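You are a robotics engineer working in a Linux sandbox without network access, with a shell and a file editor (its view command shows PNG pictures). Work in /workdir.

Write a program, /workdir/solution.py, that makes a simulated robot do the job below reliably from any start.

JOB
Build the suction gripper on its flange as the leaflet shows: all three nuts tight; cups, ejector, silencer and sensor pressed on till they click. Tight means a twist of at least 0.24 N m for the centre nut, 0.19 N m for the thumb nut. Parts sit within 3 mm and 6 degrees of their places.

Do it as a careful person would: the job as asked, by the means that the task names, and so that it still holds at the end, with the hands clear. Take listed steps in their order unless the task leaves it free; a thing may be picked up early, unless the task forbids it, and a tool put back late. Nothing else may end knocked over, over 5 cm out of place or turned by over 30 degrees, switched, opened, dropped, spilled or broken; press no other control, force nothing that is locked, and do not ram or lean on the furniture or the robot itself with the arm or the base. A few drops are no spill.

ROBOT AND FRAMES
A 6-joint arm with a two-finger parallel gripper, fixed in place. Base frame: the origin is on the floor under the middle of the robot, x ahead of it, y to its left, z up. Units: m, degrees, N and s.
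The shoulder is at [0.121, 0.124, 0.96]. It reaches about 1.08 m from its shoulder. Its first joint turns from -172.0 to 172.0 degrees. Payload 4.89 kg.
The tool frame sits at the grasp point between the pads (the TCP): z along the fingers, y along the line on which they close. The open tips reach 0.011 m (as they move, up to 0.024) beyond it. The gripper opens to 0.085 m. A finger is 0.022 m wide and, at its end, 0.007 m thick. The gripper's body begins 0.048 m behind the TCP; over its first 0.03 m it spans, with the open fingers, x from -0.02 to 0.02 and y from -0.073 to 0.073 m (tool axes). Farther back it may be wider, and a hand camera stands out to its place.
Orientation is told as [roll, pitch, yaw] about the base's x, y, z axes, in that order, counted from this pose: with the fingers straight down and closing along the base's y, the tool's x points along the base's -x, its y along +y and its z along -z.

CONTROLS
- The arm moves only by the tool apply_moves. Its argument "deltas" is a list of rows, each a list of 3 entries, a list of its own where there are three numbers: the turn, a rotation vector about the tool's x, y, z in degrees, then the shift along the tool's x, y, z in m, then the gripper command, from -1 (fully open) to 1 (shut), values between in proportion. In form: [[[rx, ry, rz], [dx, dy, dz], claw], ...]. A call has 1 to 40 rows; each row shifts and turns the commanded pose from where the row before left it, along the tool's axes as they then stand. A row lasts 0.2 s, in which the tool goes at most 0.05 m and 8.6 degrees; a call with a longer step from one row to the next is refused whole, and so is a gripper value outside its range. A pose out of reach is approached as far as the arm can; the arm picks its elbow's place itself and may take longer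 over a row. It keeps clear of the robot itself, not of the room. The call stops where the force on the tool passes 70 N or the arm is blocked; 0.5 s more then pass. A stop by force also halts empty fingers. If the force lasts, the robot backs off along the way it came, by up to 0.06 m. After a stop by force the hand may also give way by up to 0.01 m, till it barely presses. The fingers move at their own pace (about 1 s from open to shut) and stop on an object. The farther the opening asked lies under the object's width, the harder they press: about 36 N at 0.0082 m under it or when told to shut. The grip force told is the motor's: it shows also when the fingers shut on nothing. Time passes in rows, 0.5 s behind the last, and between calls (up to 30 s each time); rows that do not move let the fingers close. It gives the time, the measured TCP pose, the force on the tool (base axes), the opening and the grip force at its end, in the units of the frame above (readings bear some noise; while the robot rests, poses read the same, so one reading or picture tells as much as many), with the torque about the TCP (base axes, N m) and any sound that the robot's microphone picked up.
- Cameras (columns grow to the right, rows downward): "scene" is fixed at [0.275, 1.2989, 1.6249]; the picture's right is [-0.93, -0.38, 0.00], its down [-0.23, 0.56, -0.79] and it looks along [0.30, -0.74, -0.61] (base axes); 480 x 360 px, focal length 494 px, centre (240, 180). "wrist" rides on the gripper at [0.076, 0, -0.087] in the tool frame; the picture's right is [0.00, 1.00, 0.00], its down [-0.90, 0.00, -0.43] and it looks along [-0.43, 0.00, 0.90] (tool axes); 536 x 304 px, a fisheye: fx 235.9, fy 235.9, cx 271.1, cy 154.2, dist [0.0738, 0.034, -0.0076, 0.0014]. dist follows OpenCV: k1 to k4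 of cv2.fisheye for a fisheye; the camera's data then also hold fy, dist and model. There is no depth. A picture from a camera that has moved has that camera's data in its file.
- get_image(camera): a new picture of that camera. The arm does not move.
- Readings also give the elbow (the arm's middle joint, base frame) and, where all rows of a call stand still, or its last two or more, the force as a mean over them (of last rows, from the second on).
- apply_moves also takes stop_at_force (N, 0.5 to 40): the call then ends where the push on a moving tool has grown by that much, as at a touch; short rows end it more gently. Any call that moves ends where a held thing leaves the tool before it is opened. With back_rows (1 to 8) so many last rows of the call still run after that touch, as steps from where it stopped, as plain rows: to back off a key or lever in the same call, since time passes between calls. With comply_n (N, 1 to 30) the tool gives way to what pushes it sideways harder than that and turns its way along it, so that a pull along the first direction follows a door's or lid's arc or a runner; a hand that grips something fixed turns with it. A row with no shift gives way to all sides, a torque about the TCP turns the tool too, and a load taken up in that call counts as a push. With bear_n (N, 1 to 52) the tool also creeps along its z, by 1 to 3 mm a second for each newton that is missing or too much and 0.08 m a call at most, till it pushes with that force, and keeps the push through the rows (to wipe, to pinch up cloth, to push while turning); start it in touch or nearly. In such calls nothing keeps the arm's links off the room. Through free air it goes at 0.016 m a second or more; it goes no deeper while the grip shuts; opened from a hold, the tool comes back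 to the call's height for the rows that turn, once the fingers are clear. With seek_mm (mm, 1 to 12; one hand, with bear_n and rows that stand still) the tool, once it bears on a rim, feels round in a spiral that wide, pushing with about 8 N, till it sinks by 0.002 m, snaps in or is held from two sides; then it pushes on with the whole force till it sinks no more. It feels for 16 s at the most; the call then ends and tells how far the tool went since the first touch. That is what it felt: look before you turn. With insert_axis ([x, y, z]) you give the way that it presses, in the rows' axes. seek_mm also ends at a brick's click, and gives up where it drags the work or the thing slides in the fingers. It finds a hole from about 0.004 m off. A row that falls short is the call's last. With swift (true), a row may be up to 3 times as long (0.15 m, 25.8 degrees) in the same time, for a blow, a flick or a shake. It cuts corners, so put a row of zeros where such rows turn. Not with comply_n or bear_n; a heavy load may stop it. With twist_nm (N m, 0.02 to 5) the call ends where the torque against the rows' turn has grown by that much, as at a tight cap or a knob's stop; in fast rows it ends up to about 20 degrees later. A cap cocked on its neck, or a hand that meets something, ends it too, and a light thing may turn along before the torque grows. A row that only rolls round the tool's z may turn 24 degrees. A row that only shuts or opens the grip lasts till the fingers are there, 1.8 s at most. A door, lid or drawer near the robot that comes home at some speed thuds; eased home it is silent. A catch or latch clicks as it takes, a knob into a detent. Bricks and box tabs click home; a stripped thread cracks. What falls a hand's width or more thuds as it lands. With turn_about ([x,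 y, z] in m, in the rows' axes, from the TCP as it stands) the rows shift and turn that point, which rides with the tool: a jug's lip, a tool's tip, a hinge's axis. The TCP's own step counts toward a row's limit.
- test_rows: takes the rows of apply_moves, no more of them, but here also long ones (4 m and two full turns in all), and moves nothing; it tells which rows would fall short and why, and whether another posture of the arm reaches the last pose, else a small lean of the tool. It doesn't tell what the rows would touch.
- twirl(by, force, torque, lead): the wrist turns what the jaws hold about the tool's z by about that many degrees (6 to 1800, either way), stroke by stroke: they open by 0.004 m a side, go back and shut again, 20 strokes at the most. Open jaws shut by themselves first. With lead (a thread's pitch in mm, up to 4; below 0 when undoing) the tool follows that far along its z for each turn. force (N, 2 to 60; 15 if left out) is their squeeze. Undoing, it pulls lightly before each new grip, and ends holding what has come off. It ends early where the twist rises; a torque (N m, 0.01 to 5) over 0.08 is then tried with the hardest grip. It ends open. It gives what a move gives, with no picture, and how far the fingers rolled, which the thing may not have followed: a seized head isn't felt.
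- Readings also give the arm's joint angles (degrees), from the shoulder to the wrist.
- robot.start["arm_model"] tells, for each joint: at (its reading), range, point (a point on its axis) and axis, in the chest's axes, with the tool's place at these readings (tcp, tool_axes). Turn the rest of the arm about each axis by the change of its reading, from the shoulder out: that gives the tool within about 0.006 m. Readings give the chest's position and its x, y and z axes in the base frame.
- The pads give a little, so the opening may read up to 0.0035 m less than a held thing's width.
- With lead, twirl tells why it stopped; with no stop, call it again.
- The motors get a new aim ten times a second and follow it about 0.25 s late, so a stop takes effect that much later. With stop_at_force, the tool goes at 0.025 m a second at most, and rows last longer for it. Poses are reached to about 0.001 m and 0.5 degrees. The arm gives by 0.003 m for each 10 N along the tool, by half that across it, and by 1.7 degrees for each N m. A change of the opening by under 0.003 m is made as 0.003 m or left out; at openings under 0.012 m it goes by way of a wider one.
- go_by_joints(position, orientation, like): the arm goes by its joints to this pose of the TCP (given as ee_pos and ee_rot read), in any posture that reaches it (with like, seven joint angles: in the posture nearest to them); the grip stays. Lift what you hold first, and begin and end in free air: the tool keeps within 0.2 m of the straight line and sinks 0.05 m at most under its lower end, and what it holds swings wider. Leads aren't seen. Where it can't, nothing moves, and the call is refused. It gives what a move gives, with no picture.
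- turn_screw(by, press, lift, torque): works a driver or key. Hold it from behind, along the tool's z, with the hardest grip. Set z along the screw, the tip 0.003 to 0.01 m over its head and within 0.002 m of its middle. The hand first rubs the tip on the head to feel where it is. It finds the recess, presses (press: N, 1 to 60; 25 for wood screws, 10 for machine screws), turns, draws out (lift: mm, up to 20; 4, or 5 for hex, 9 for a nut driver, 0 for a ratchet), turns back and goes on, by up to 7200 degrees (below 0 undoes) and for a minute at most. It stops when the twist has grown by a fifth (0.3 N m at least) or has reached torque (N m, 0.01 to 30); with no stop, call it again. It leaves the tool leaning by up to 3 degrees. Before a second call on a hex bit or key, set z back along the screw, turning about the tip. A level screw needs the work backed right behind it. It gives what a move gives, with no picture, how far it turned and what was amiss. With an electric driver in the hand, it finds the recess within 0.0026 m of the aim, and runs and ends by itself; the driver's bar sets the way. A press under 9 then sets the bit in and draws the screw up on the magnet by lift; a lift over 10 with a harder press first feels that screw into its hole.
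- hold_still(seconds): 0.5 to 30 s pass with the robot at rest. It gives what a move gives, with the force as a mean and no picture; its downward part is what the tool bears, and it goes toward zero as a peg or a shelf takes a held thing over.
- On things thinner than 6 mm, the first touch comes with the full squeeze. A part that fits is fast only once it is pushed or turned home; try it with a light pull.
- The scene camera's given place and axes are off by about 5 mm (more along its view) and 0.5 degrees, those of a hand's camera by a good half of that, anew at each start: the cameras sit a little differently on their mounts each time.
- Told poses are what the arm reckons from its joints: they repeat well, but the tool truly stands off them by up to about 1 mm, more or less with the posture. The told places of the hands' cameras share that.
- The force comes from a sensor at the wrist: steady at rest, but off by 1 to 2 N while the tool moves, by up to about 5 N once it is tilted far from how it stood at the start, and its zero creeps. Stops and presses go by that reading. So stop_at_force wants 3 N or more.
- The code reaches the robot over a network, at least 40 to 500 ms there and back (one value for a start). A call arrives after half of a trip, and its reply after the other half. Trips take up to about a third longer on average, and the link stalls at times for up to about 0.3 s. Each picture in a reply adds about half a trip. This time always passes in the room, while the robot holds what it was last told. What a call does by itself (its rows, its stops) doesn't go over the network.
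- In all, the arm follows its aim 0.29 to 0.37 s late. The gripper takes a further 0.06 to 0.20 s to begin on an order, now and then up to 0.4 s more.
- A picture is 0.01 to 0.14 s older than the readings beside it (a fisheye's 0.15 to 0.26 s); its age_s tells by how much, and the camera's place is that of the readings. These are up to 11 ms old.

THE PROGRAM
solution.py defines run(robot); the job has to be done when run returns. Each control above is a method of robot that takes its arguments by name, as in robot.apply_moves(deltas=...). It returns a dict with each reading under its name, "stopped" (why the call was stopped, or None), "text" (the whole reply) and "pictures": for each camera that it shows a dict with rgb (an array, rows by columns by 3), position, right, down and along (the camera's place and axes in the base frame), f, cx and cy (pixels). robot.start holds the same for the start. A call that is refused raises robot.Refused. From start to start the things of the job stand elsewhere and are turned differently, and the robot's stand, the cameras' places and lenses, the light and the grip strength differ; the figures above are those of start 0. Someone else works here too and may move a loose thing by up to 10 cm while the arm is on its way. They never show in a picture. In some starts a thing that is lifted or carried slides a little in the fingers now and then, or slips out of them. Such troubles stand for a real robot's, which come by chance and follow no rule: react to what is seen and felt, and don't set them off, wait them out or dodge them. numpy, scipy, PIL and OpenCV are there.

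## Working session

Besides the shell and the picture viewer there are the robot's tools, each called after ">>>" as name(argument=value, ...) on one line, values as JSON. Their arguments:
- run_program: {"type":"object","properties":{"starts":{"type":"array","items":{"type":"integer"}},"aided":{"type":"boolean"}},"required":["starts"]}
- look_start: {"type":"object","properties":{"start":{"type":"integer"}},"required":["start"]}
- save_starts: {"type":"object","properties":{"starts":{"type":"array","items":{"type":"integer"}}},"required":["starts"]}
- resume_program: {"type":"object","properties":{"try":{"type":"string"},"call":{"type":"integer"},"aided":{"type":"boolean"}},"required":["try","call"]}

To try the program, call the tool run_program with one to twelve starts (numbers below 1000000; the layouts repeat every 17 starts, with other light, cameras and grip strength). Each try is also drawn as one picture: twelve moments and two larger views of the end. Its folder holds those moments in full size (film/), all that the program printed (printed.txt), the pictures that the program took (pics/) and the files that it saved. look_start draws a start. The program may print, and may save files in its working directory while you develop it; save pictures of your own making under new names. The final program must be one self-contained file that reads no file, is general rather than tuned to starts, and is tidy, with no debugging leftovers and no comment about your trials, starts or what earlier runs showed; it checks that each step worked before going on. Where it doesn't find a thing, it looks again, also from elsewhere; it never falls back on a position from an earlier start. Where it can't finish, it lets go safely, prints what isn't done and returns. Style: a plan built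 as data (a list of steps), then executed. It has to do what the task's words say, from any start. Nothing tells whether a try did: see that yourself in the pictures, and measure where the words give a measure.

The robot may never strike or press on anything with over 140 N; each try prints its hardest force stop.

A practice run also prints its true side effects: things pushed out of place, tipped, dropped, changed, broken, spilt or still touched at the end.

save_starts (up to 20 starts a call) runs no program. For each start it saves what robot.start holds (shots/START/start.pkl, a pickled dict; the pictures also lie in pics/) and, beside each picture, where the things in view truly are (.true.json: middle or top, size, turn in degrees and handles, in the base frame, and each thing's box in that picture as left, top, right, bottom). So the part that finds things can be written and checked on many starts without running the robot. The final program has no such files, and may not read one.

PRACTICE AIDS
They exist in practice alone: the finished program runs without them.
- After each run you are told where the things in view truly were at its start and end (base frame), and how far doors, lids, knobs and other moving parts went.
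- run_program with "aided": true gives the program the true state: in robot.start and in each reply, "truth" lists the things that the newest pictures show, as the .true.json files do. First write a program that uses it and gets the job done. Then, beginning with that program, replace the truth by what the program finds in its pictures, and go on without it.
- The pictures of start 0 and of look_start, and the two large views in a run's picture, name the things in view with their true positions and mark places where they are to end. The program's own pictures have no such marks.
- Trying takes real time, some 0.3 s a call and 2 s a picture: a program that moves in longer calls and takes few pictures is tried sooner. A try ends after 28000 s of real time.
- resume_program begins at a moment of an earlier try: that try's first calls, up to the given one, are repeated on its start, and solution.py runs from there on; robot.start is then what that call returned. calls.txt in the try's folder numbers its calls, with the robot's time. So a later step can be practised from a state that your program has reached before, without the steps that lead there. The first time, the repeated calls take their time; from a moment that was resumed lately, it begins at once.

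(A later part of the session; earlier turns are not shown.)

```bash
cd /workdir; cat dev/p3_find.py dev/p4_hand.py
```

```text
# ------------------------------------------------------------ finding parts

def tipped(axis, *angles):
    return [turn(axis, angle) for angle in angles]


@dataclass(frozen=True, eq=False)
class Grip:
    """A point of the part that comes between the pads, its width there, and the axis of closing (None: any)."""
    centre: tuple
    width: float
    across: np.ndarray = None


@dataclass(frozen=True)
class Sort:
    """What is known of a kind of part."""
    paint: str              # the colour that tells it in pictures
    fallen: list            # how it can rest besides upright
    grips: list             # where to hold it; the first is the one to mount it with
    period: float = 360.0   # the turn after which it is the same
    alike: tuple = (0,)     # turns after which it looks nearly the same


SORTS = {
    "beam": Sort("orange", tipped(X, 90, -90, 180),
                 [Grip((x, 0, 9), 36, Y) for x in (0, -40, 40)] + [Grip((GROOVE_X, 0, 28), 6)], alike=(0, 180)),
    "cross arm": Sort("metal", tipped(Y, 90, 167, 180),
                      [Grip((0, y, 11), 22, X) for y in (0, -28, 28)] + [Grip((0, POST_Y * i, 27), 7) for i in SIDES],
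                      period=180),
    "centre nut": Sort("black", tipped(Y, 90, 180), [Grip((0, 0, 13), 36)]),
    "ejector": Sort("green", tipped(Y, 90, 180) + tipped(X, 90), [Grip((0, 0, 13), 28, Y), Grip((0, 0, 13), 32, X)],
                    period=180, alike=(0, 90)),
    "cup": Sort("blue", tipped(Y, 77.5, 180), [Grip((0, 0, 18), 30)]),
    "sensor": Sort("yellow", tipped(Y, 90, 180), [Grip((0, 0, 35), 16)]),
    "silencer": Sort("brown", tipped(Y, 97, 180), [Grip((0, 0, 12), 18)]),
    "thumb nut": Sort("metal", tipped(Y, 90, 180), [Grip((0, 0, 10), 25)]),
    "sleeve": Sort("metal", tipped(Y, 90), [Grip((0, 0, 15), 16)]),
    "pin": Sort("steel", tipped(Y, 90), [Grip((0, 0, 23), 8)]),
}
PLAUSIBLE = 0.42
LEAFLET_LEAN = 30.0


def resting(kind, axes, level):
    """The part with these axes on the bench, its middle over the origin."""
    thing = Thing(kind, np.zeros(3), axes)
    return thing.moved(np.r_[-thing.middle[:2], level - thing.world(thing.shape.hull)[:, 2].min()])


def overlap(a, b):
    if np.linalg.norm(a.middle - b.middle) > a.shape.radius + b.shape.radius:
        return False
    small, large = sorted((a, b), key=lambda thing: thing.shape.radius)
    return large.shape.depth(large.local(np.vstack([small.points, small.middle]))).max() > 1.2


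def showing(views, point, most=3, things=()):
    """The nearest views that show this point."""
    near = [view for view in views if view.unhidden(point[None], things)[0]]
    return sorted(near, key=lambda view: np.linalg.norm(view.eye - point))[:most]


def around(things, thing, margin=60):
    return [other for other in things if other is not thing
            and apart(other.middle, thing.middle) < other.shape.radius + thing.shape.radius + margin]


def settled(thing, views, others):
    """The thing slid and turned on the bench till it fits, after its support."""
    thing = refine(thing, views, others, ON_BENCH, (5, 3, 2, 1.5))
    return support(thing, views, others), thing


class Search:
    """Looks for parts in a patch of the bench; things that are known already are blanked out of the views."""
    STEP = 2.5

    def __init__(self, views, known, centre, axes, half_x, half_y):
        self.views, self.known, self.axes, self.level = views, [], axes, centre[2]
        self.grid = ground_grid(centre, axes, half_x, half_y, self.STEP)
        self.bare = [view.open for view in views]
        self.blank(known)
        self.clear = np.max([sample(view.open * (1 - view.foreign), view.project(self.grid))
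                             * (apart(self.grid, view.eye) < 400) for view in views], axis=0)
        self.on_bench = self.bench_outline()

    def bench_outline(self):
        patches, _ = ndimage.label(ndimage.binary_opening(self.clear > 0.5, iterations=3))
        mask = np.zeros(patches.shape, np.uint8)
        if patches.any():
            cells = np.argwhere(patches == 1 + np.bincount(patches.ravel())[1:].argmax())
            cv2.fillConvexPoly(mask, cv2.convexHull(cells[:, ::-1].astype(np.int32)), 1)
        return ndimage.binary_erosion(mask, iterations=2)

    def blank(self, things):
        self.known += things
        self.bare = [bare * (1 - view.covered(things, 1)) for view, bare in zip(self.views, self.bare)]
        self.layers = {}

    def layer(self, paint, height):
        """How well the views agree that this paint is at this height over each cell."""
        if (paint, height) not in self.layers:
            total, weight, points = 0.0, 0.02, self.grid + height * Z
            for view, bare in zip(self.views, self.bare):
                seen, match = np.moveaxis(sample(np.dstack([bare, view.paint(paint)]), view.project(points)), -1, 0)
                seen = seen * ramp(apart(points, view.eye), 420, 150)
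                total, weight = total + seen * match, weight + seen
            self.layers[paint, height] = ((total / weight) ** 2).astype(np.float32)
        return self.layers[paint, height]

    def stencil(self, thing, solids, height):
        """The solids' section at this height, less a band round it."""
        half = self.STEP * np.ceil(thing.shape.radius / self.STEP + 4)
        cells = thing.local(ground_grid((self.level + height) * Z, self.axes, half, half, self.STEP))
        depth = np.max([solid.depth(cells) for solid in solids], axis=0)
        inside = depth > -0.5
        band = ndimage.binary_dilation(inside, iterations=4) & ~ndimage.binary_dilation(inside)
        return (inside / max(inside.sum(), 1) - 1.2 * band / max(band.sum(), 1)).astype(np.float32)

    def seeds(self, kind, axes, most):
        """Rough places of the part resting with these axes, with the range of its turn that is left open."""
        sort, model = SORTS[kind], resting(kind, axes, self.level)
        solids = [solid for solid in model.shape.solids if solid.paint == sort.paint]
        height = 2 * round((model.world(np.concatenate([s.hull for s in solids]))[:, 2].mean() - self.level) / 2)
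        spun = model.shape.round and abs(axes[2, 2]) > 0.9
        step = 360.0 if spun else min(15.0, 600 / model.shape.radius)
        turned = [model.moved(0, yaw * Z) for yaw in spread(0, sort.period if model.upright else 360, step)]
        scores = np.array([cv2.filter2D(self.layer(sort.paint, height), -1, self.stencil(thing, solids, height),
                                        borderType=cv2.BORDER_CONSTANT) for thing in turned])
        best = scores.max(0) * self.on_bench
        peaks = np.argwhere((best == ndimage.maximum_filter(best, 7)) & (best > 0.08))
        for i, j in sorted(peaks, key=lambda cell: -best[tuple(cell)])[:most]:
            seed = turned[scores[:, i, j].argmax()].moved(self.grid[i, j] * (1, 1, 0))
            for end in sort.alike if model.upright or spun else (0, 180):
                yield seed.moved(0, end * Z), (0,) if spun else np.linspace(-step, step, 7)

    def fitted(self, seed, yaws):
        others = around(self.known, seed)
        views = showing(self.views, seed.middle, things=others)
        return settled(align(seed, views, others, 6, 1.5, yaws), views, others)

    def find(self, kind, count, rests):
        """The best-supported parts of this kind that overlap nothing; they are known from then on."""
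        fits = [self.fitted(*seed) for axes in rests for seed in self.seeds(kind, axes, count + 6)]
        found = []
        for score, thing in sorted(fits, key=lambda fit: -fit[0]):
            if score > PLAUSIBLE and len(found) < count and not any(overlap(thing, other) for other in self.known):
                found.append(thing)
                self.blank([thing])
        return found

    def leaflet(self):
        """The leaflet, by the straight front of the patch of bench that it hides behind the flange."""
        cells = ground_grid(np.zeros(3), np.eye(3), 250, 100, self.STEP)
        behind = (self.grid - self.grid.mean((0, 1))) @ self.axes[:, 1] > 0
        trials = []
        for yaw in range(-24, 25, 2):
            x, y, _ = np.moveaxis(cells @ turn(Z, yaw), -1, 0)
            inside = (abs(x) < 212) & (y > 0) & (y < 25)
            band = (abs(x) < 240) & (y > -20) & (y < 25) & ~inside
            score = behind * cv2.filter2D(self.clear, -1, (band / band.sum() - inside / inside.sum()))
            trials.append((score.max(), yaw, self.grid.reshape(-1, 3)[score.argmax()]))
        _, yaw, foot = max(trials, key=lambda trial: trial[0])
        sheet = Thing("leaflet", foot, self.axes @ turn(Z, yaw) @ turn(X, -LEAFLET_LEAN))
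        sheet = refine(sheet, showing(self.views, foot, 4), [], ON_BENCH, (6, 4, 3, 2), pivot=foot)
        self.blank([sheet])
        return sheet

    def clutter(self):
        """Points on whatever else stands in the patch, taken to be as high as a low tray."""
        strange = np.max([sample(view.open * view.foreign * (1 - view.covered(self.known, 5)), view.project(self.grid))
                          * (apart(self.grid, view.eye) < 400) for view in self.views], axis=0)
        cells = ndimage.binary_opening((strange > 0.5) & (self.clear < 0.3), iterations=1)
        rim = cells & ~ndimage.binary_erosion(cells)
        rim[::3, ::3] = cells[::3, ::3]
        return np.concatenate([self.grid[rim] + height * Z for height in (4, 11, 18, 25)])


# ------------------------------------------------------------------ the hand

class Hand:
    """Speaks to the robot, and keeps track of the pose that it was last told."""

    def __init__(self, robot):
        self.robot = robot
        self.reach = Reach(robot.start)
        self.mount = np.zeros(6)
        self.asked = FULL_OPENING
        self.read(robot.start)
        self.aim_at, self.aim_axes = self.at, self.axes

    def read(self, reply):
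        self.reply = reply
        self.at = 1e3 * np.array(reply["ee_pos"], float)
        self.axes = Rotation.from_euler("xyz", reply["ee_rot"], degrees=True).as_matrix() @ FINGERS_DOWN
        self.opening = 1e3 * reply["gripper_width"]
        self.force = np.array(reply["ft_force"], float)
        self.extra = {k: v for k, v in reply.items() if v and k not in "text time_s ee_pos ee_rot ft_force ft_torque mean force gripper_width gripper_force joint angles elbow chest position chest axes pictures arm_model" and "changed by as much" not in str(v)}
        joints = reply["joint angles"]
        self.pose = Pose.of(self.at, self.axes, joints[0] - joints[-1])

    @property
    def claw(self):
        return 1 - 2 * self.asked / FULL_OPENING

    @property
    def aim(self):
        return Pose.of(self.aim_at, self.aim_axes, self.pose.yaw)

    def world(self, p):
        return np.asarray(p, float) @ self.axes.T + self.at

    def local(self, p):
        return (p - self.at) @ self.axes

    def call(self, control, free=False, **arguments):
        """Runs a control. After a free move the aim is only nudged toward the reading, which scatters round it."""
        reply = getattr(self.robot, control)(**arguments)
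        self.read(reply)
        trusted = free and not reply["stopped"] and np.linalg.norm(self.at - self.aim_at) < 1.5
        gain = 0.5 if trusted else 1.0
        self.aim_at = self.aim_at + gain * (self.at - self.aim_at)
        slip = Rotation.from_matrix(self.axes @ self.aim_axes.T).as_rotvec(degrees=True)
        self.aim_axes = turn(slip, 0.6 * gain if free else gain) @ self.aim_axes
        return reply

    def row_to(self, pose):
        spin = Rotation.from_matrix(self.aim_axes.T @ pose.axes).as_rotvec(degrees=True)
        shift = (pose.at - self.aim_at) @ self.aim_axes
        self.aim_at, self.aim_axes = pose.at, pose.axes
        return [spin.tolist(), (shift / 1e3).tolist(), self.claw]

    def rest_row(self):
        return [[0.0] * 3, [0.0] * 3, self.claw]

    @staticmethod
    def between(a, b, step):
        n = int(np.ceil(max(np.linalg.norm(b.at - a.at) / step,
                            np.hypot(b.yaw - a.yaw, b.lean - a.lean) / 7.5, 0.5)))
        return [Pose(a.at + s * (b.at - a.at), a.yaw + s * (b.yaw - a.yaw), a.lean + s * (b.lean - a.lean))
                for s in np.arange(1, n + 1) / n]

    def move(self, *path, step=45.0, **options):
        """Goes through the poses in straight lines; tells whether it came through unstopped."""
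        rows = []
        for a, b in zip((self.pose,) + path, path):
            rows += [self.rest_row()] * bool(rows) + [self.row_to(pose) for pose in self.between(a, b, step)]
        for first in range(0, len(rows), 40):
            last = first + 40 >= len(rows)
            reply = (self.call("apply_moves", free=True, deltas=rows[first:], **options) if last
                     else self.robot.apply_moves(deltas=rows[first:first + 40], **options))
            if reply["stopped"]:
                self.read(reply)
                self.aim_at, self.aim_axes = self.at, self.axes
                return False
        return True

    def ask_opening(self, opening):
        """The fingers go there during the next move."""
        self.asked = float(np.clip(opening, 0, FULL_OPENING))

    def await_fingers(self):
        if abs(self.opening - self.asked) > 2.5:
            self.call("apply_moves", free=True, deltas=[self.rest_row()] * 3)

    def set_opening(self, opening):
        self.ask_opening(opening)
        self.call("apply_moves", free=True, deltas=[self.rest_row()])

    def view(self):
        """A picture is older than its readings, so the arm rests a moment first."""
        self.call("apply_moves", free=True, deltas=[self.rest_row()])
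        picture = self.robot.get_image(camera="wrist")["pictures"]["wrist"]
        return View(picture, self.mount, self.pose, round(self.opening))
```

```bash
cd /workdir; sed -n 370,400p dev/p1_shapes.py; sed -n 1,15p dev/p2_vision.py; cat dev/p5_room.py
```

```text
        knuckle = top - self.wrist * outward
        r, h = (knuckle - self.base) @ ahead, knuckle[2] - self.base[2]
        span = np.hypot(r, h)
        if not 190 < span < self.upper + self.fore - spare:
            return None
        rise = np.arctan2(h, r) + np.arccos((span ** 2 + self.upper ** 2 - self.fore ** 2) / (2 * span * self.upper))
        elbow = self.base + self.upper * (np.cos(rise) * ahead + np.sin(rise) * Z) + self.offsets[3] * side
        last = bearing((-outward @ tool[:, 0], outward @ tool[:, 1]))
        last += 360 * round((first - pose.yaw - last) / 360)
        if abs(last) > 165:
            return None
        return last, np.array([elbow, knuckle + (self.offsets[4] - self.offsets[5]) * side, knuckle, top])

    def facing(self, point):
        """The yaw at which the last joint is mid-range over this point."""
        return bearing(point - self.base) - np.degrees(np.arcsin(min(1, self.offsets[6] / apart(point, self.base))))

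    def unwound(self, pose):
        """The same pose with its yaw on the turn that the last joint can make."""
        middle = self.facing(pose.at)
        return replace(pose, yaw=middle + wrap(pose.yaw - middle))


# ---------------------------------------------------------------- pictures

def sample(image, uv):
    """Bilinear look-up at any array of pixel places."""
    flat = uv.reshape(-1, 2).astype(np.float32)
    padded = np.resize(flat, (-(-len(flat) // 1024), 1024, 2))
    values = cv2.remap(image, padded, None, cv2.INTER_LINEAR, borderMode=cv2.BORDER_REPLICATE)
    return values.reshape((-1,) + image.shape[2:])[:len(flat)].reshape(uv.shape[:-1] + image.shape[2:])


def ramp(value, low, high):
    return np.clip((value - low) / (high - low), 0, 1)



# ---------------------------------------------------------------- planning

@dataclass(frozen=True, eq=False)
class Grasp:
    pose: Pose
    grip: Grip
    opening: float
    cost: float


class Room:
    """What stands where, and the poses and ways that keep clear of it."""

    def __init__(self, reach, level):
        self.reach, self.level = reach, level
        self.fixed, self.loose, self.to_come = [], [], []
        self.clutter = np.empty((0, 3))

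    @property
    def things(self):
        return self.fixed + self.loose

    def obstacles(self, but=(), also=()):
        """Points on all things. The hand comes from above, so what overhangs the bench counts all the way down."""
        points = [self.clutter] + [thing.points for thing in [*self.things, *also] if thing not in but]
        for underside in self.overhangs(also):
            points += [underside - drop * Z for drop in np.arange(9, underside[0, 2] - self.level, 9)]
        return np.concatenate(points)

    def overhangs(self, also=()):
        return [thing.points[thing.shape.points[:, 2] < 0.1] for thing in [*self.fixed, *also]
                if thing.kind in ("beam", "cross arm")]

    def covered(self, part, also=()):
        return any(cdist(part.points[::5, :2], underside[:, :2]).min() < 5 for underside in self.overhangs(also))

    def gaps(self, pose, opening, points, load=None):
        """The least gap at the fingers, and at the rest of the arm with its load; None out of reach."""
        posture = self.reach.posture(pose)
        if posture is None:
            return None
        local = pose.local(points[apart(points, pose.at) < 330])
        fingers = least_gap(finger_blocks(round(opening)), local)
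        blocks = HAND_BLOCKS + ([] if load is None else [bounds(load)])
        body = min(least_gap(blocks, local), min(pose.world(block.hull)[:, 2].min() for block in HAND_BLOCKS) - self.level)
        joints = posture[1]
        links = np.concatenate([np.linspace(a, b, 8) for a, b in zip(joints, joints[1:])])
        tall = points[points[:, 2] > links[:, 2].min() - 100]
        nearest = cdist(links, tall).min() if len(tall) else np.inf
        return fingers, min(body, min(nearest, links[:, 2].min() - self.level) - LINK_RADIUS)

    def crowding(self, pose, opening, points, load=None):
        """A cost that grows as the hand comes near other things."""
        gaps = self.gaps(pose, opening, points, load)
        if gaps is None or not self.reach.posture(pose.shifted(55 * Z), spare=4):
            return np.inf
        fingers, body = gaps
        return (max(0, 8 - fingers) * 0.5 + max(0, 3 - fingers) * 6 + max(0, 20 - body) * 0.2 + max(0, 6 - body) * 6
                + abs(self.reach.posture(pose)[0]) / 90)

    def hover(self, pose, opening, load=None):
        """The lowest pose straight above from which the hand can go sideways."""
        points, best = self.obstacles(), pose
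        for rise in range(20, 130, 10):
            gaps = self.gaps(pose.shifted(rise * Z), opening, points, load)
            if gaps is None:
                break
            best = pose.shifted(rise * Z)
            if min(gaps) > WAY_GAP + 2:
                break
        return best

    def route(self, start, goal, opening, load=None):
        """Corners of a way to the goal: the first that keeps clear, or else the roomiest."""
        points = self.obstacles()
        best, best_gap = None, -np.inf
        for path in self.ways(start, goal):
            poses = [pose for a, b in zip([start] + path, path) for pose in Hand.between(a, b, 15)]
            if all(self.reach.posture(pose, spare=2) for pose in poses):
                gap = np.inf
                for pose in poses[:-1]:
                    gap = min(gap, *(self.gaps(pose, opening, points, load) or [gap]))
                    if gap <= best_gap:
                        break
                if gap > WAY_GAP:
                    return path
                if gap > best_gap:
                    best, best_gap = path, gap
        if best_gap < 3:
            raise Trouble("there is no clear way")
        return best

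    def ways(self, start, goal):
        yield [goal]
        for rise in (0, 25, 50, 90, 140):
            height = max(start.at[2], goal.at[2]) + rise
            a, b = (pose.shifted((height - pose.at[2]) * Z) for pose in (start, goal))
            yield [a, b, goal]
            inner_a, inner_b = (replace(pose, at=self.drawn_in(pose.at)) for pose in (a, b))
            yield [inner_a, inner_b, goal]
            yield [a, inner_a, inner_b, b, goal]

    def drawn_in(self, point):
        """The point brought toward the robot, to where the hand can turn freely."""
        radius = apart(point, self.reach.base)
        return point + unit((point - self.reach.base) * (1, 1, 0)) * (np.clip(radius - 100, 450, 680) - radius)

    def viewpoint(self, target, distance, yaw, slant=23.0, lean=0.0):
        """A pose from which the camera sees the target from that distance, the sight line slanted from the fingers."""
        points, options = self.obstacles(), []
        for more, way, farther in product(range(0, 50, 8), (yaw, self.reach.facing(target)), (0, 50, 110)):
            pose = Pose(np.zeros(3), way, lean + more)
            sight = pose.axes @ turn(Y, -slant) @ Z
            pose = self.reach.unwound(pose.shifted(target - (distance + farther) * sight - pose.world(CAMERA_AT)))
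            options.append((more + 5 * (way != yaw) + farther / 4, pose))
        for _, pose in sorted(options, key=lambda option: option[0]):
            if min(self.gaps(pose, FULL_OPENING, points) or [0]) > WAY_GAP + 2:
                return pose
        raise Trouble("there is no place to look from")

    def holds(self, part, leans):
        """Every way of having the part between the pads, with a cost for the way itself."""
        for rank, grip in enumerate(SORTS[part.kind].grips):
            closing = np.cross(Z, part.axes[:, 2]) if grip.across is None else part.axes @ grip.across
            if grip.across is None and abs(part.axes[2, 2]) > 0.9:
                yaws = self.reach.facing(part.origin) + np.arange(0, 360, 15)
            elif abs(closing[2]) < 0.25:
                yaws = bearing(closing) + np.array([-90, 90])
            else:
                continue
            tip = tip_reach(grip.width)
            for yaw, lean in product(yaws, leans):
                pose = Pose(np.zeros(3), yaw, lean)
                pad = np.array([np.clip(lean / 6, -6, 6), 0, tip - PAD_DEPTH])
                pose = pose.shifted(part.world(grip.centre) - pose.world(pad))
                lowest = pose.world([(x, 0, tip) for x in (-11, 11)])[:, 2].min()
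                pose = pose.shifted(max(0.0, self.level + 1.8 - lowest) * Z)
                if pose.local(part.world(grip.centre))[2] < tip - 0.5:
                    yield self.reach.unwound(pose), grip, 10 * bool(rank or lean) + 2 * rank + abs(lean) / 8

    def grasps(self, part, leans=(0, 8, -8, 16, -16, 24, -24, 32, -32, 40, -40, 48, -48), most=1, also=()):
        """The cheapest grasps; further things may be thought to be there."""
        points, best = self.obstacles([part], also), []
        if self.covered(part, also):
            return []
        for pose, grip, cost in sorted(self.holds(part, leans), key=lambda hold: hold[2]):
            if len(best) == most and cost > best[-1].cost:
                break
            for margin, more in ((13, 0), (7, 2)):
                total = cost + more + self.crowding(pose, grip.width + margin, points)
                if total < 60:
                    best = sorted(best + [Grasp(pose, grip, grip.width + margin, total)], key=lambda g: g.cost)[:most]
        return best

    def placing(self, load, place, opening, period, but=()):
        """The cheapest pose, after its cost, that brings the load to the place, turned by any multiple of the period."""
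        points, options = self.obstacles(but), []
        for spin in np.arange(0, 360, period):
            axes = turn(Z, spin) @ place.axes @ load.axes.T
            pose = Pose.of(np.zeros(3), axes)
            pose = self.reach.unwound(pose.shifted(place.middle - pose.world(load.middle)))
            options.append((self.crowding(pose, opening, points), pose))
        return min(options, key=lambda option: option[0])

    def free_spot(self, part, near):
        """A bare place on the bench within easy reach, roomy and near, where nothing is going to be built."""
        flange = self.fixed[0]
        spots = ground_grid(flange.origin, flange.axes, 380, 170, 10).reshape(-1, 3)
        taken = np.concatenate([self.obstacles([part])] + [thing.points for thing in self.to_come])
        room = KDTree(taken[:, :2]).query(spots[:, :2])[0] - part.shape.radius
        cost = (np.maximum(0, 55 - room) ** 2 / 5 + 0.3 * apart(spots, near)
                + 4 * np.maximum(0, abs(apart(spots, self.reach.base) - 600) - 200))
        return spots[cost.argmin()]


def bounds(thing):
    hull = thing.world(thing.shape.hull)
    return Block("grey", *np.stack([hull.min(0), hull.max(0)], 1))


def least_gap(blocks, points, far=40.0):
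    low, high = np.min([b.low for b in blocks], 0) - far, np.max([b.high for b in blocks], 0) + far
    near = points[((points > low) & (points < high)).all(1)]
    return min(far, *(block.distance(near).min() for block in blocks)) if len(near) else far


LINK_RADIUS, WAY_GAP, PAD_DEPTH = 60.0, 12.0, 5.0
```

```bash
cd /workdir; cat dev/p6_job.py dev/p9_dev.py; cat dev/dbg.py dev/v1.py dev/mk.sh
```

```text
# ----------------------------------------------------------------- the plan

@dataclass(frozen=True)
class Step:
    """One part goes onto the part of an earlier step; its seat is told in that part's frame."""
    title: str
    kind: str
    onto: str
    seat: tuple
    entry: float            # the height over its seat at which it first meets its mate
    finish: str = "drop"    # or "screw", "press"
    torque: float = 0.0     # N m
    pitch: float = 0.0

    def seat_on(self, built):
        return Thing(self.kind, built[self.onto].world(self.seat), built[self.onto].axes)


ENDS = {"left": -1, "right": 1}
CORNERS = [(end, side, sign) for end in ENDS for side, sign in (("far", 1), ("near", -1))]
PIN_DEPTH, SLEEVE_HEIGHT = 14.0, 24.0

PLAN = [
    *[Step(f"{end} pin", "pin", "flange", (PIN_X * sign, 0, BLOCK_TOP - PIN_DEPTH), PIN_DEPTH)
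      for end, sign in ENDS.items()],
    Step("beam", "beam", "flange", (0, 0, BLOCK_TOP), STUD_TOP - BLOCK_TOP),
    Step("centre nut", "centre nut", "flange", (0, 0, BLOCK_TOP + BEAM_THICK), 14, "screw", 0.24, 1.25),
    *[Step(f"{end} cross arm", "cross arm", "beam", (GROOVE_X * sign, 0, GROOVE_FLOOR), BEAM_STUD_TOP - GROOVE_FLOOR)
      for end, sign in ENDS.items()],
    *[Step(f"{end} thumb nut", "thumb nut", "beam", (GROOVE_X * sign, 0, GROOVE_FLOOR + ARM_THICK), 11, "screw", 0.19, 1.0)
      for end, sign in ENDS.items()],
    *[Step(f"{side} {end} sleeve", "sleeve", f"{end} cross arm", (0, POST_Y * sign, ARM_THICK), POST_TOP - ARM_THICK)
      for end, side, sign in CORNERS],
    *[Step(f"{side} {end} cup", "cup", f"{end} cross arm", (0, POST_Y * sign, ARM_THICK + SLEEVE_HEIGHT), 9, "press")
      for end, side, sign in CORNERS],
    Step("sensor", "sensor", "beam", (-SOCKET_X, 0, BEAM_THICK - 12), 12, "press"),
    Step("ejector", "ejector", "beam", (SOCKET_X, 0, BEAM_THICK), NIPPLE_TOP - BEAM_THICK, "press"),
    Step("silencer", "silencer", "ejector", (0, 0, 27), 7, "press"),
]


# ------------------------------------------------------------------ the work

class Fitter:
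    """Carries out the plan."""

    def __init__(self, robot):
        self.hand = Hand(robot)
        self.reach = self.hand.reach
        self.scene = robot.start["pictures"]["scene"]
        self.room = Room(self.reach, ROUGH_BENCH_HEIGHT)
        self.built = {}
        self.load = None
        self.lost_at = []

    # Moving and looking

    def travel(self, goal):
        opening = max(self.hand.opening, self.hand.asked) if self.load is None else self.hand.opening
        if not self.hand.move(*self.room.route(self.hand.pose, goal, opening, self.load)):
            raise Trouble(f"the way was cut short: {self.hand.reply['stopped']}")

    def look(self, target, distance, yaw=None, **slants):
        self.travel(self.room.viewpoint(target, distance, self.hand.pose.yaw if yaw is None else yaw, **slants))
        return self.hand.view()

    def find_flange(self):
        """Finds the flange, feels its height and calibrates the hand's camera on it."""
        hand, room = self.hand, self.room
        everywhere = ground_grid(np.array([400, 0, room.level + 20]), np.eye(3), 800, 1200, 5)
        for guess in flange_guesses(View(self.scene), everywhere, 5)[:3]:
            first = self.look(guess, 240, self.reach.facing(guess), slant=20)
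            closer = flange_guesses(first, ground_grid(guess, np.eye(3), 150, 150, 3), 3)
            flange = Thing("flange", np.r_[(closer[0] if len(closer) else guess)[:2], room.level])
            flange = align(flange, [first], [], 18, 1.5, np.arange(0, 180, 4))
            flange = refine(flange, [first], [], ON_BENCH + slides((Z, 5)))
            if support(flange, [first]) > PLAUSIBLE:
                break
        else:
            raise GiveUp("the flange was not found")
        if flange.axes[:, 1] @ (flange.origin - self.reach.base) < 0:
            flange = flange.moved(0, 180 * Z)
        views = [first] + [self.look(flange.world((0, 0, 40)), 170, flange.yaw + 90 + way, slant=15)
                           for way in (-90, 90, 0)]
        flange = calibrate(flange, views, hand.mount)
        over = self.reach.unwound(Pose(flange.world((0, 0, STUD_TOP + tip_reach(0) + 16)), flange.yaw + 90))
        hand.set_opening(0)
        hand.move(over)
        if hand.move(over.shifted(-32 * Z), step=2, stop_at_force=4):
            raise GiveUp("the flange's stud was not felt")
        room.level = flange.origin[2] = hand.at[2] - tip_reach(0) - STUD_TOP
        hand.move(over)
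        hand.ask_opening(FULL_OPENING)
        hand.move(over.shifted(60 * Z))
        return calibrate(flange, views, hand.mount), views

    def survey(self, flange, shift=0):
        """Two rows of pictures over the part of the bench round the flange."""
        self.hand.ask_opening(FULL_OPENING)
        return [self.look(flange.world((side * (x + shift), y, 0)), 290, flange.yaw + 90, slant=20, lean=5)
                for side, y in ((1, -110 + shift / 2), (-1, 140 + shift / 2)) for x in range(-400, 401 - shift, 200)]

    def get_bearings(self):
        flange, views = self.find_flange()
        wide = self.survey(flange)
        flange = refine(flange, views + wide, [], ON_BENCH, (4, 3, 2, 2, 1.5, 1.5), mount=self.hand.mount)
        self.built["flange"] = flange
        self.room.fixed = [flange, replace(flange, kind="nest")]
        self.room.fixed.append(Search(wide, self.room.fixed, *self.work_area()).leaflet())
        self.take_stock(wide, *self.work_area())
        seats = dict(self.built)
        for step in PLAN:
            seats[step.title] = step.seat_on(seats)
        self.room.to_come = [seats[step.title] for step in PLAN]
        note("flange", flange.origin, flange.yaw, "mount", self.hand.mount, "missing", dict(self.missing()))

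    def work_area(self):
        flange = self.built["flange"]
        return flange.world((0, 60, 0)), flange.axes, 540, 340

    def missing(self):
        return (Counter(step.kind for step in PLAN if step.title not in self.built)
                - Counter(part.kind for part in self.room.loose))

    def take_stock(self, views, centre, axes, half_x, half_y):
        """Brings what is known of a patch of the bench up to date with these views."""
        room = self.room

        def within(points):
            return (abs((points - centre) @ axes[:, :2]) < (half_x, half_y)).all(-1)

        for part in [part for part in room.loose if within(part.middle)]:
            others = around(room.things, part)
            near = [view for view in showing(views, part.middle, things=others)
                    if view.unhidden(part.points, others).mean() > 0.5]
            if near:
                room.loose.remove(part)
                score, fit = max((settled(part.moved(0, end * Z), near, others) for end in SORTS[part.kind].alike),
                                 key=lambda fit: fit[0])
                if score > 0.55 * PLAUSIBLE:
                    room.loose.append(fit)
                else:
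                    note("lost", part.kind, part.origin, score)
                    self.lost_at.append(part.middle)
        search = Search(views, room.things, centre, axes, half_x, half_y)
        for fallen, (kind, sort) in product((False, True), SORTS.items()):
            if self.missing()[kind]:
                room.loose += search.find(kind, self.missing()[kind], sort.fallen if fallen else [np.eye(3)])
        room.clutter = np.concatenate([room.clutter[~within(room.clutter)], search.clutter()])

    def on_bench(self, point):
        return np.r_[point[:2], self.room.level]

    def sight(self, kind, near=None):
        """A loose part of this kind, just seen from close by: the one nearest to a point, or else the handiest."""
        room, flange, surveys = self.room, self.built["flange"], [0, 100]
        for _ in range(8):
            parts = [part for part in room.loose if part.kind == kind]
            if parts:
                part = min(parts, key=lambda part: apart(part.middle, near) if near is not None
                           else 1e3 * (not part.upright) + apart(part.middle, flange.origin))
                self.hand.ask_opening(FULL_OPENING)
                grasps = room.grasps(part)
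                view = self.look(part.middle, 165 + 0.4 * part.shape.radius, grasps[0].pose.yaw if grasps else None)
                half = 70 + part.shape.radius
                self.take_stock([view], self.on_bench(part.middle), flange.axes, half, half)
                seen = [p for p in room.loose if p.kind == kind and p is not part and apart(p.middle, part.middle) < 25]
                if seen:
                    note("sight", kind, seen[0].origin, seen[0].yaw, "by", seen[0].origin - part.origin, support(seen[0], [view]))
                    keep("sight", view, seen[0], [])
                    return seen[0]
            elif self.lost_at:
                place = self.on_bench(self.lost_at.pop())
                self.hand.ask_opening(FULL_OPENING)
                views = [self.look(place + flange.axes @ (side * 70, -20, 0), 290, flange.yaw + 90, slant=12)
                         for side in SIDES]
                self.take_stock(views, place, flange.axes, 220, 180)
            elif surveys:
                self.take_stock(self.survey(flange, surveys.pop(0)), *self.work_area())
            else:
                break
        raise GiveUp(f"a {kind} was not found")

    # Taking and leaving

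    def take(self, part, grasp):
        hand, room = self.hand, self.room
        hover = room.hover(grasp.pose, grasp.opening)
        hand.ask_opening(grasp.opening)
        self.travel(hover)
        hand.await_fingers()
        arrived = hand.move(grasp.pose, step=5, stop_at_force=6)
        if not arrived and hand.at[2] > grasp.pose.at[2] + 1.5:
            hand.move(hover)
            raise Trouble(f"the fingers met something over the {part.kind}")
        before = hand.local(part.world(grasp.grip.centre))
        hand.set_opening(0)
        note("take", part.kind, "lean", grasp.pose.lean, "cost", grasp.cost, "off", hand.local(grasp.pose.at), "w", hand.opening, "F", hand.force, hand.reply["gripper_force"])
        if not grasp.grip.width * 0.6 - 2 < hand.opening < grasp.grip.width + 2.5:
            self.let_go(grasp.opening)
            raise Trouble(f"the {part.kind} was not between the fingers")
        room.loose.remove(part)
        self.load = part.seen_from(hand).moved(-before[1] * Y)
        if grasp.grip.across is not None:
            across = self.load.axes @ grasp.grip.across
            self.load = self.load.moved(0, wrap(90 - bearing(across), 180) * Z, self.load.world(grasp.grip.centre))
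        if self.load.shape.round and part.upright:
            self.load = self.load.moved(0, self.load.axes[:, 2] * bearing(self.load.local(self.load.origin + X)))
        self.grasp = grasp
        self.check_load("gripped")
        if not hand.move(room.hover(hand.pose, hand.opening, self.load), step=20):
            raise Trouble(f"lifting was cut short: {hand.reply['stopped']}")

    def check_load(self, when):
        view, hand = self.hand.view(), self.hand
        held = self.load.carried_by(hand)
        x, y, z = hand.axes.T
        fit = refine(held, [view], [], slides((x, 2), (y, 1), (z, 2)) + spins((y, 3)), (5, 3, 2, 1.5))
        note("  load", when, (fit.middle - held.middle) @ hand.axes, Rotation.from_matrix(fit.axes @ held.axes.T).as_rotvec(degrees=True) @ y,
             "sup", support(held, [view]), support(fit, [view]), "w", hand.opening)
        keep(when, view, self.load)

    def let_go(self, opening):
        hand = self.hand
        hand.set_opening(opening)
        self.load = None
        hand.move(self.room.hover(hand.pose, opening), step=25)

    def relay(self, part, grasps):
        """Sets the part down where it can be taken from straight above, upright or a quarter turn nearer to it."""
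        room, hand = self.room, self.hand
        standing, spot = part.axes, room.free_spot(part, part.middle)
        if not part.upright:
            tilt = np.degrees(np.arccos(np.clip(part.axes[2, 2], -1, 1)))
            grasps = room.grasps(part, range(-60, 41, 5), most=60)
        options = []
        for grasp in grasps:
            load = part.seen_from(grasp.pose)
            if not part.upright:
                closing = grasp.pose.axes[:, 1]
                standing = max((turn(closing, sign * min(tilt, 90 if tilt > 120 else 120)) @ part.axes for sign in SIDES),
                               key=lambda axes: axes[2, 2] - abs(Pose.of(0, axes @ load.axes.T).lean) / 1e3)
                if standing[2, 2] < 0.99 and tilt < 120:
                    continue
            place = resting(part.kind, standing, room.level).moved(spot * (1, 1, 0))
            cost, pose = room.placing(load, place, grasp.opening, 15, but=[part])
            options.append((grasp.cost + cost, grasp, pose))
        cost, grasp, pose = min(options, key=lambda option: option[0], default=(np.inf,) * 3)
        if cost > 100:
            raise GiveUp(f"there is no way to take the {part.kind}")
        self.take(part, grasp)
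        self.set_down(pose)

    def set_down(self, pose):
        room, hand = self.room, self.hand
        self.travel(room.hover(pose, hand.opening, self.load))
        self.check_load("relay")
        hand.move(pose.shifted(8 * Z), step=15)
        hand.move(pose.shifted(-3 * Z), step=2, stop_at_force=4)
        note("relay", self.load.kind, pose.lean, "gap", hand.at[2] - pose.at[2], bool(hand.reply["stopped"]))
        put = self.load.carried_by(hand)
        room.loose.append(resting(put.kind, put.axes, room.level).moved(put.middle * (1, 1, 0)))
        self.let_go(self.grasp.opening)

    def fetch(self, kind):
        """Ends holding a part of this kind upright, in the grip to mount it with."""
        for _ in range(4):
            part = self.sight(kind)
            grasps = self.room.grasps(part, most=6)
            first = grasps[0] if grasps else None
            if first and part.upright and first.pose.lean == 0 and first.grip is SORTS[kind].grips[0]:
                return self.take(part, first)
            self.relay(part, grasps)
        raise Trouble(f"the {kind} could not be set down for a good grip")

    def make_room(self):
        """Moves out the parts that would be hard to take once the beam and the cross arms are over them."""
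        room = self.room
        for _ in range(len(PLAN)):
            for part in room.loose:
                last = max(i for i, step in enumerate(PLAN) if step.kind == part.kind)
                by_then = [seat for step, seat in zip(PLAN[:last], room.to_come) if step.title not in self.built]
                if any(seat.kind in ("beam", "cross arm") for seat in around(by_then, part, 40)):
                    now, then = (min((g.cost for g in room.grasps(part, also=also)), default=np.inf) for also in ((), by_then))
                    if then > max(now + 1, 7) and now < np.inf:
                        break
            else:
                return
            note("make room", part.kind, now, then)
            seen = self.sight(part.kind, part.middle)
            if apart(seen.middle, part.middle) < 25:
                self.relay(seen, room.grasps(seen, most=6))

    def recover(self):
        """After trouble: up, and whatever is still held goes back on the bench."""
        hand, room = self.hand, self.room
        hand.call("apply_moves", deltas=[hand.rest_row()] * 4)
        if self.load is not None and hand.opening < 0.5 * self.grasp.grip.width:
            self.lost_at.append(self.load.carried_by(hand).middle)
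            self.load = None
        if self.load is None:
            hand.move(hand.pose.shifted(30 * Z), step=15)
            return
        hand.move(room.hover(hand.pose, hand.opening, self.load), step=10)
        held = self.load.carried_by(hand)
        place = resting(held.kind, held.axes, room.level).moved(room.free_spot(held, held.middle) * (1, 1, 0))
        self.set_down(room.placing(self.load, place, self.grasp.opening, 15)[1])

    # Mounting

    def mount(self, step):
        hand, room = self.hand, self.room
        if step.kind in ("beam", "cross arm"):
            self.make_room()
        self.fetch(step.kind)
        seat = step.seat_on(self.built)
        opening = self.grasp.grip.width + 10
        _, pose = room.placing(self.load, seat, opening, 90 if seat.shape.round else SORTS[step.kind].period)
        above = pose.shifted((step.entry + 8) * Z)
        self.travel(room.hover(above.shifted(-15 * Z), hand.opening, self.load))
        hand.move(above, step=15)
        self.check_load("over")

        def gap():
            return hand.world(self.load.origin)[2] - seat.origin[2]

        def report(what):
            note("  " + what, "gap", gap(), "xy", (hand.world(self.load.origin) - seat.origin)[:2], "F", hand.force, "w", hand.opening, hand.extra, hand.reply["time_s"])

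        def lower():
            hand.move(hand.aim.shifted(-(gap() + 2) * Z), step=2.5, stop_at_force=6)
            report("down")

        home = {"drop": 1.5, "screw": step.entry - 3, "press": step.entry - 4}[step.finish]
        lower()
        for _ in range(3):
            if gap() < home:
                break
            before = gap()
            hand.call("apply_moves", deltas=[hand.rest_row()] * 3, bear_n=12, seek_mm=5)
            report("seek")
            if gap() > before - 1 and not seat.shape.round:
                hand.call("apply_moves", bear_n=8, deltas=[[[0, 0, way], [0, 0, 0], hand.claw] for way in [0.7] * 3 + [-0.7] * 6 + [0.7] * 3])
                report("wiggle")
        if gap() > step.entry - 2.5:
            raise Trouble(f"the {step.kind} does not go on")
        if step.finish == "press":
            hand.call("apply_moves", deltas=[hand.rest_row()] * 8, bear_n=30)
            report("press")
        if step.finish == "screw":
            for _ in range(3):
                hand.call("twirl", by=1800, force=15, torque=1.5 * step.torque, lead=step.pitch)
                report("twirl")
                if hand.reply["stopped"]:
                    break
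        room.fixed.append(seat)
        self.built[step.title] = seat
        self.let_go(opening)
        hand.ask_opening(FULL_OPENING)
        if step.finish == "screw":
            base = self.built["beam" if step.kind == "centre nut" else step.title.replace("thumb nut", "cross arm")]
            self.measure(base)
        self.measure(seat)

    def measure(self, seat):
        view = self.look(seat.middle, 140 + 0.6 * seat.shape.radius, seat.yaw + 90 if seat.kind == "beam" else seat.yaw if seat.kind == "cross arm" else None)
        others = around(self.room.things, seat)
        fit = refine(seat, [view], others, slides((X, 2), (Y, 2)) + spins((Z, 2)), (5, 3, 2, 1.5))
        note("  done", seat.kind, (fit.origin - seat.origin) @ seat.axes, wrap(fit.yaw - seat.yaw), "sup", edge_support(fit, [view], others), paint_support(fit, [view], others), "t", self.hand.reply["time_s"])
        keep("done", view, seat, others)
        if not seat.shape.round and edge_support(fit, [view], others) > 0.5:
            seat.origin, seat.axes = fit.origin, fit.axes


ROUGH_BENCH_HEIGHT = 740.0


def run(robot):
    fitter = Fitter(robot)
    try:
        fitter.get_bearings()
        for step in PLAN:
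            for _ in range(4):
                try:
                    fitter.mount(step)
                    break
                except Trouble as trouble:
                    note("TROUBLE", step.title, trouble)
                    print(step.title, trouble)
                    fitter.recover()
            else:
                raise GiveUp(step.title)
    except GiveUp as reason:
        print("not done:", reason)


import pickle as _pickle
_kept = []
def note(*a):
    f = lambda x: np.array2string(np.round(x, 2), separator=",").replace(" ", "") if isinstance(x, np.ndarray) else f"{x:.2f}" if isinstance(x, float) else str(x)
    with open("log.txt", "a") as o: o.write(" ".join(map(f, a)) + "\n")
def keep(name, view, *things):
    with open("kept.pkl", "ab") as o:
        raw = lambda t: [raw(u) for u in t] if isinstance(t, list) else (t.kind, t.origin, t.axes)
        _pickle.dump((name, view.picture, view.mount.copy(), view.tool.at, view.tool.yaw, view.tool.lean, view.opening, raw(list(things))), o)
import sys,pickle,glob,json,time,os
sys.path.insert(0,'/workdir/dev')
src=''.join(open(f).read() for f in sorted(glob.glob('/workdir/dev/p[0-9]_*.py')))
open('/workdir/dev/sol.py','w').write(src)
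from sol import *
def load(s): return pickle.load(open(f'/workdir/shots/{s}/start.pkl','rb'))
def draw(view,things,others=(),k=2,crop=None,mask=True,label=None):
    im=np.array(view.picture['rgb'])[...,::-1].copy()
    if mask: im[view.open<1]=im[view.open<1]*.7+np.array([50,0,0])
    x0=y0=0
    if crop is not None:
        c,h=crop; x0,y0=int(c[0]-h),int(c[1]-h); im=cv2.getRectSubPix(im,(2*h,2*h),(x0+h-.5,y0+h-.5))
    im=cv2.resize(im,None,fx=k,fy=k,interpolation=cv2.INTER_CUBIC)
    for t in things:
        P,n=view.outline(t,[o for o in others if o is not t])
        for p in view.project(P): cv2.circle(im,(int(round((p[0]-x0+.5)*k-.5)),int(round((p[1]-y0+.5)*k-.5))),1 if k>2.5 else 0,(0,0,255) if t.kind!='beam' else (255,255,0),-1)
    if label: cv2.putText(im,label,(3,14),0,.45,(0,255,255),1)
    return im
def sheet(ims,cols,path='/workdir/tmp/a.png'):
    h=max(i.shape[0] for i in ims);w=max(i.shape[1] for i in ims)
    ims=[cv2.copyMakeBorder(i,0,h-i.shape[0],0,w-i.shape[1],0) for i in ims]
    ims=ims+[ims[0]*0]*(-len(ims)%cols); cv2.imwrite(path,np.vstack([np.hstack(ims[i:i+cols]) for i in range(0,len(ims),cols)]))
def kept(run):
    out=[]; f=open(f'/workdir/runs/{run}/kept.pkl','rb')
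    mk=lambda r:[mk(u) for u in r] if isinstance(r,list) else Thing(*r)
    while True:
        try: n,p,m,at,yaw,lean,op,th=pickle.load(f)
        except EOFError: return out
        out.append((n,View(p,m,Pose(at,yaw,lean),op),mk(th)))
def pics(run,mount):
    out=[]
    for j in sorted(glob.glob(f'/workdir/runs/{run}/pics/*wrist.json')):
        p=json.load(open(j)); p['rgb']=cv2.imread(j[:-4]+'png')[...,::-1]; out.append(p)
    return out
from dbg import *
K=kept(sys.argv[1]); ims=[]
for i in eval(sys.argv[2]):
    n,v,th=K[i]; t=th[0] if n=='done' else th[0].carried_by(v.tool); o=th[1] if n=='done' else []
    ims.append(draw(v,[t],o,k=3,crop=(v.project(t.middle),50),label=f'{i} {n} {t.kind}'))
sheet(ims,6)
cd /workdir/dev; cat p[0-9]_*.py > ../solution.py; python -c "import ast;ast.parse(open('/workdir/solution.py').read())"
```

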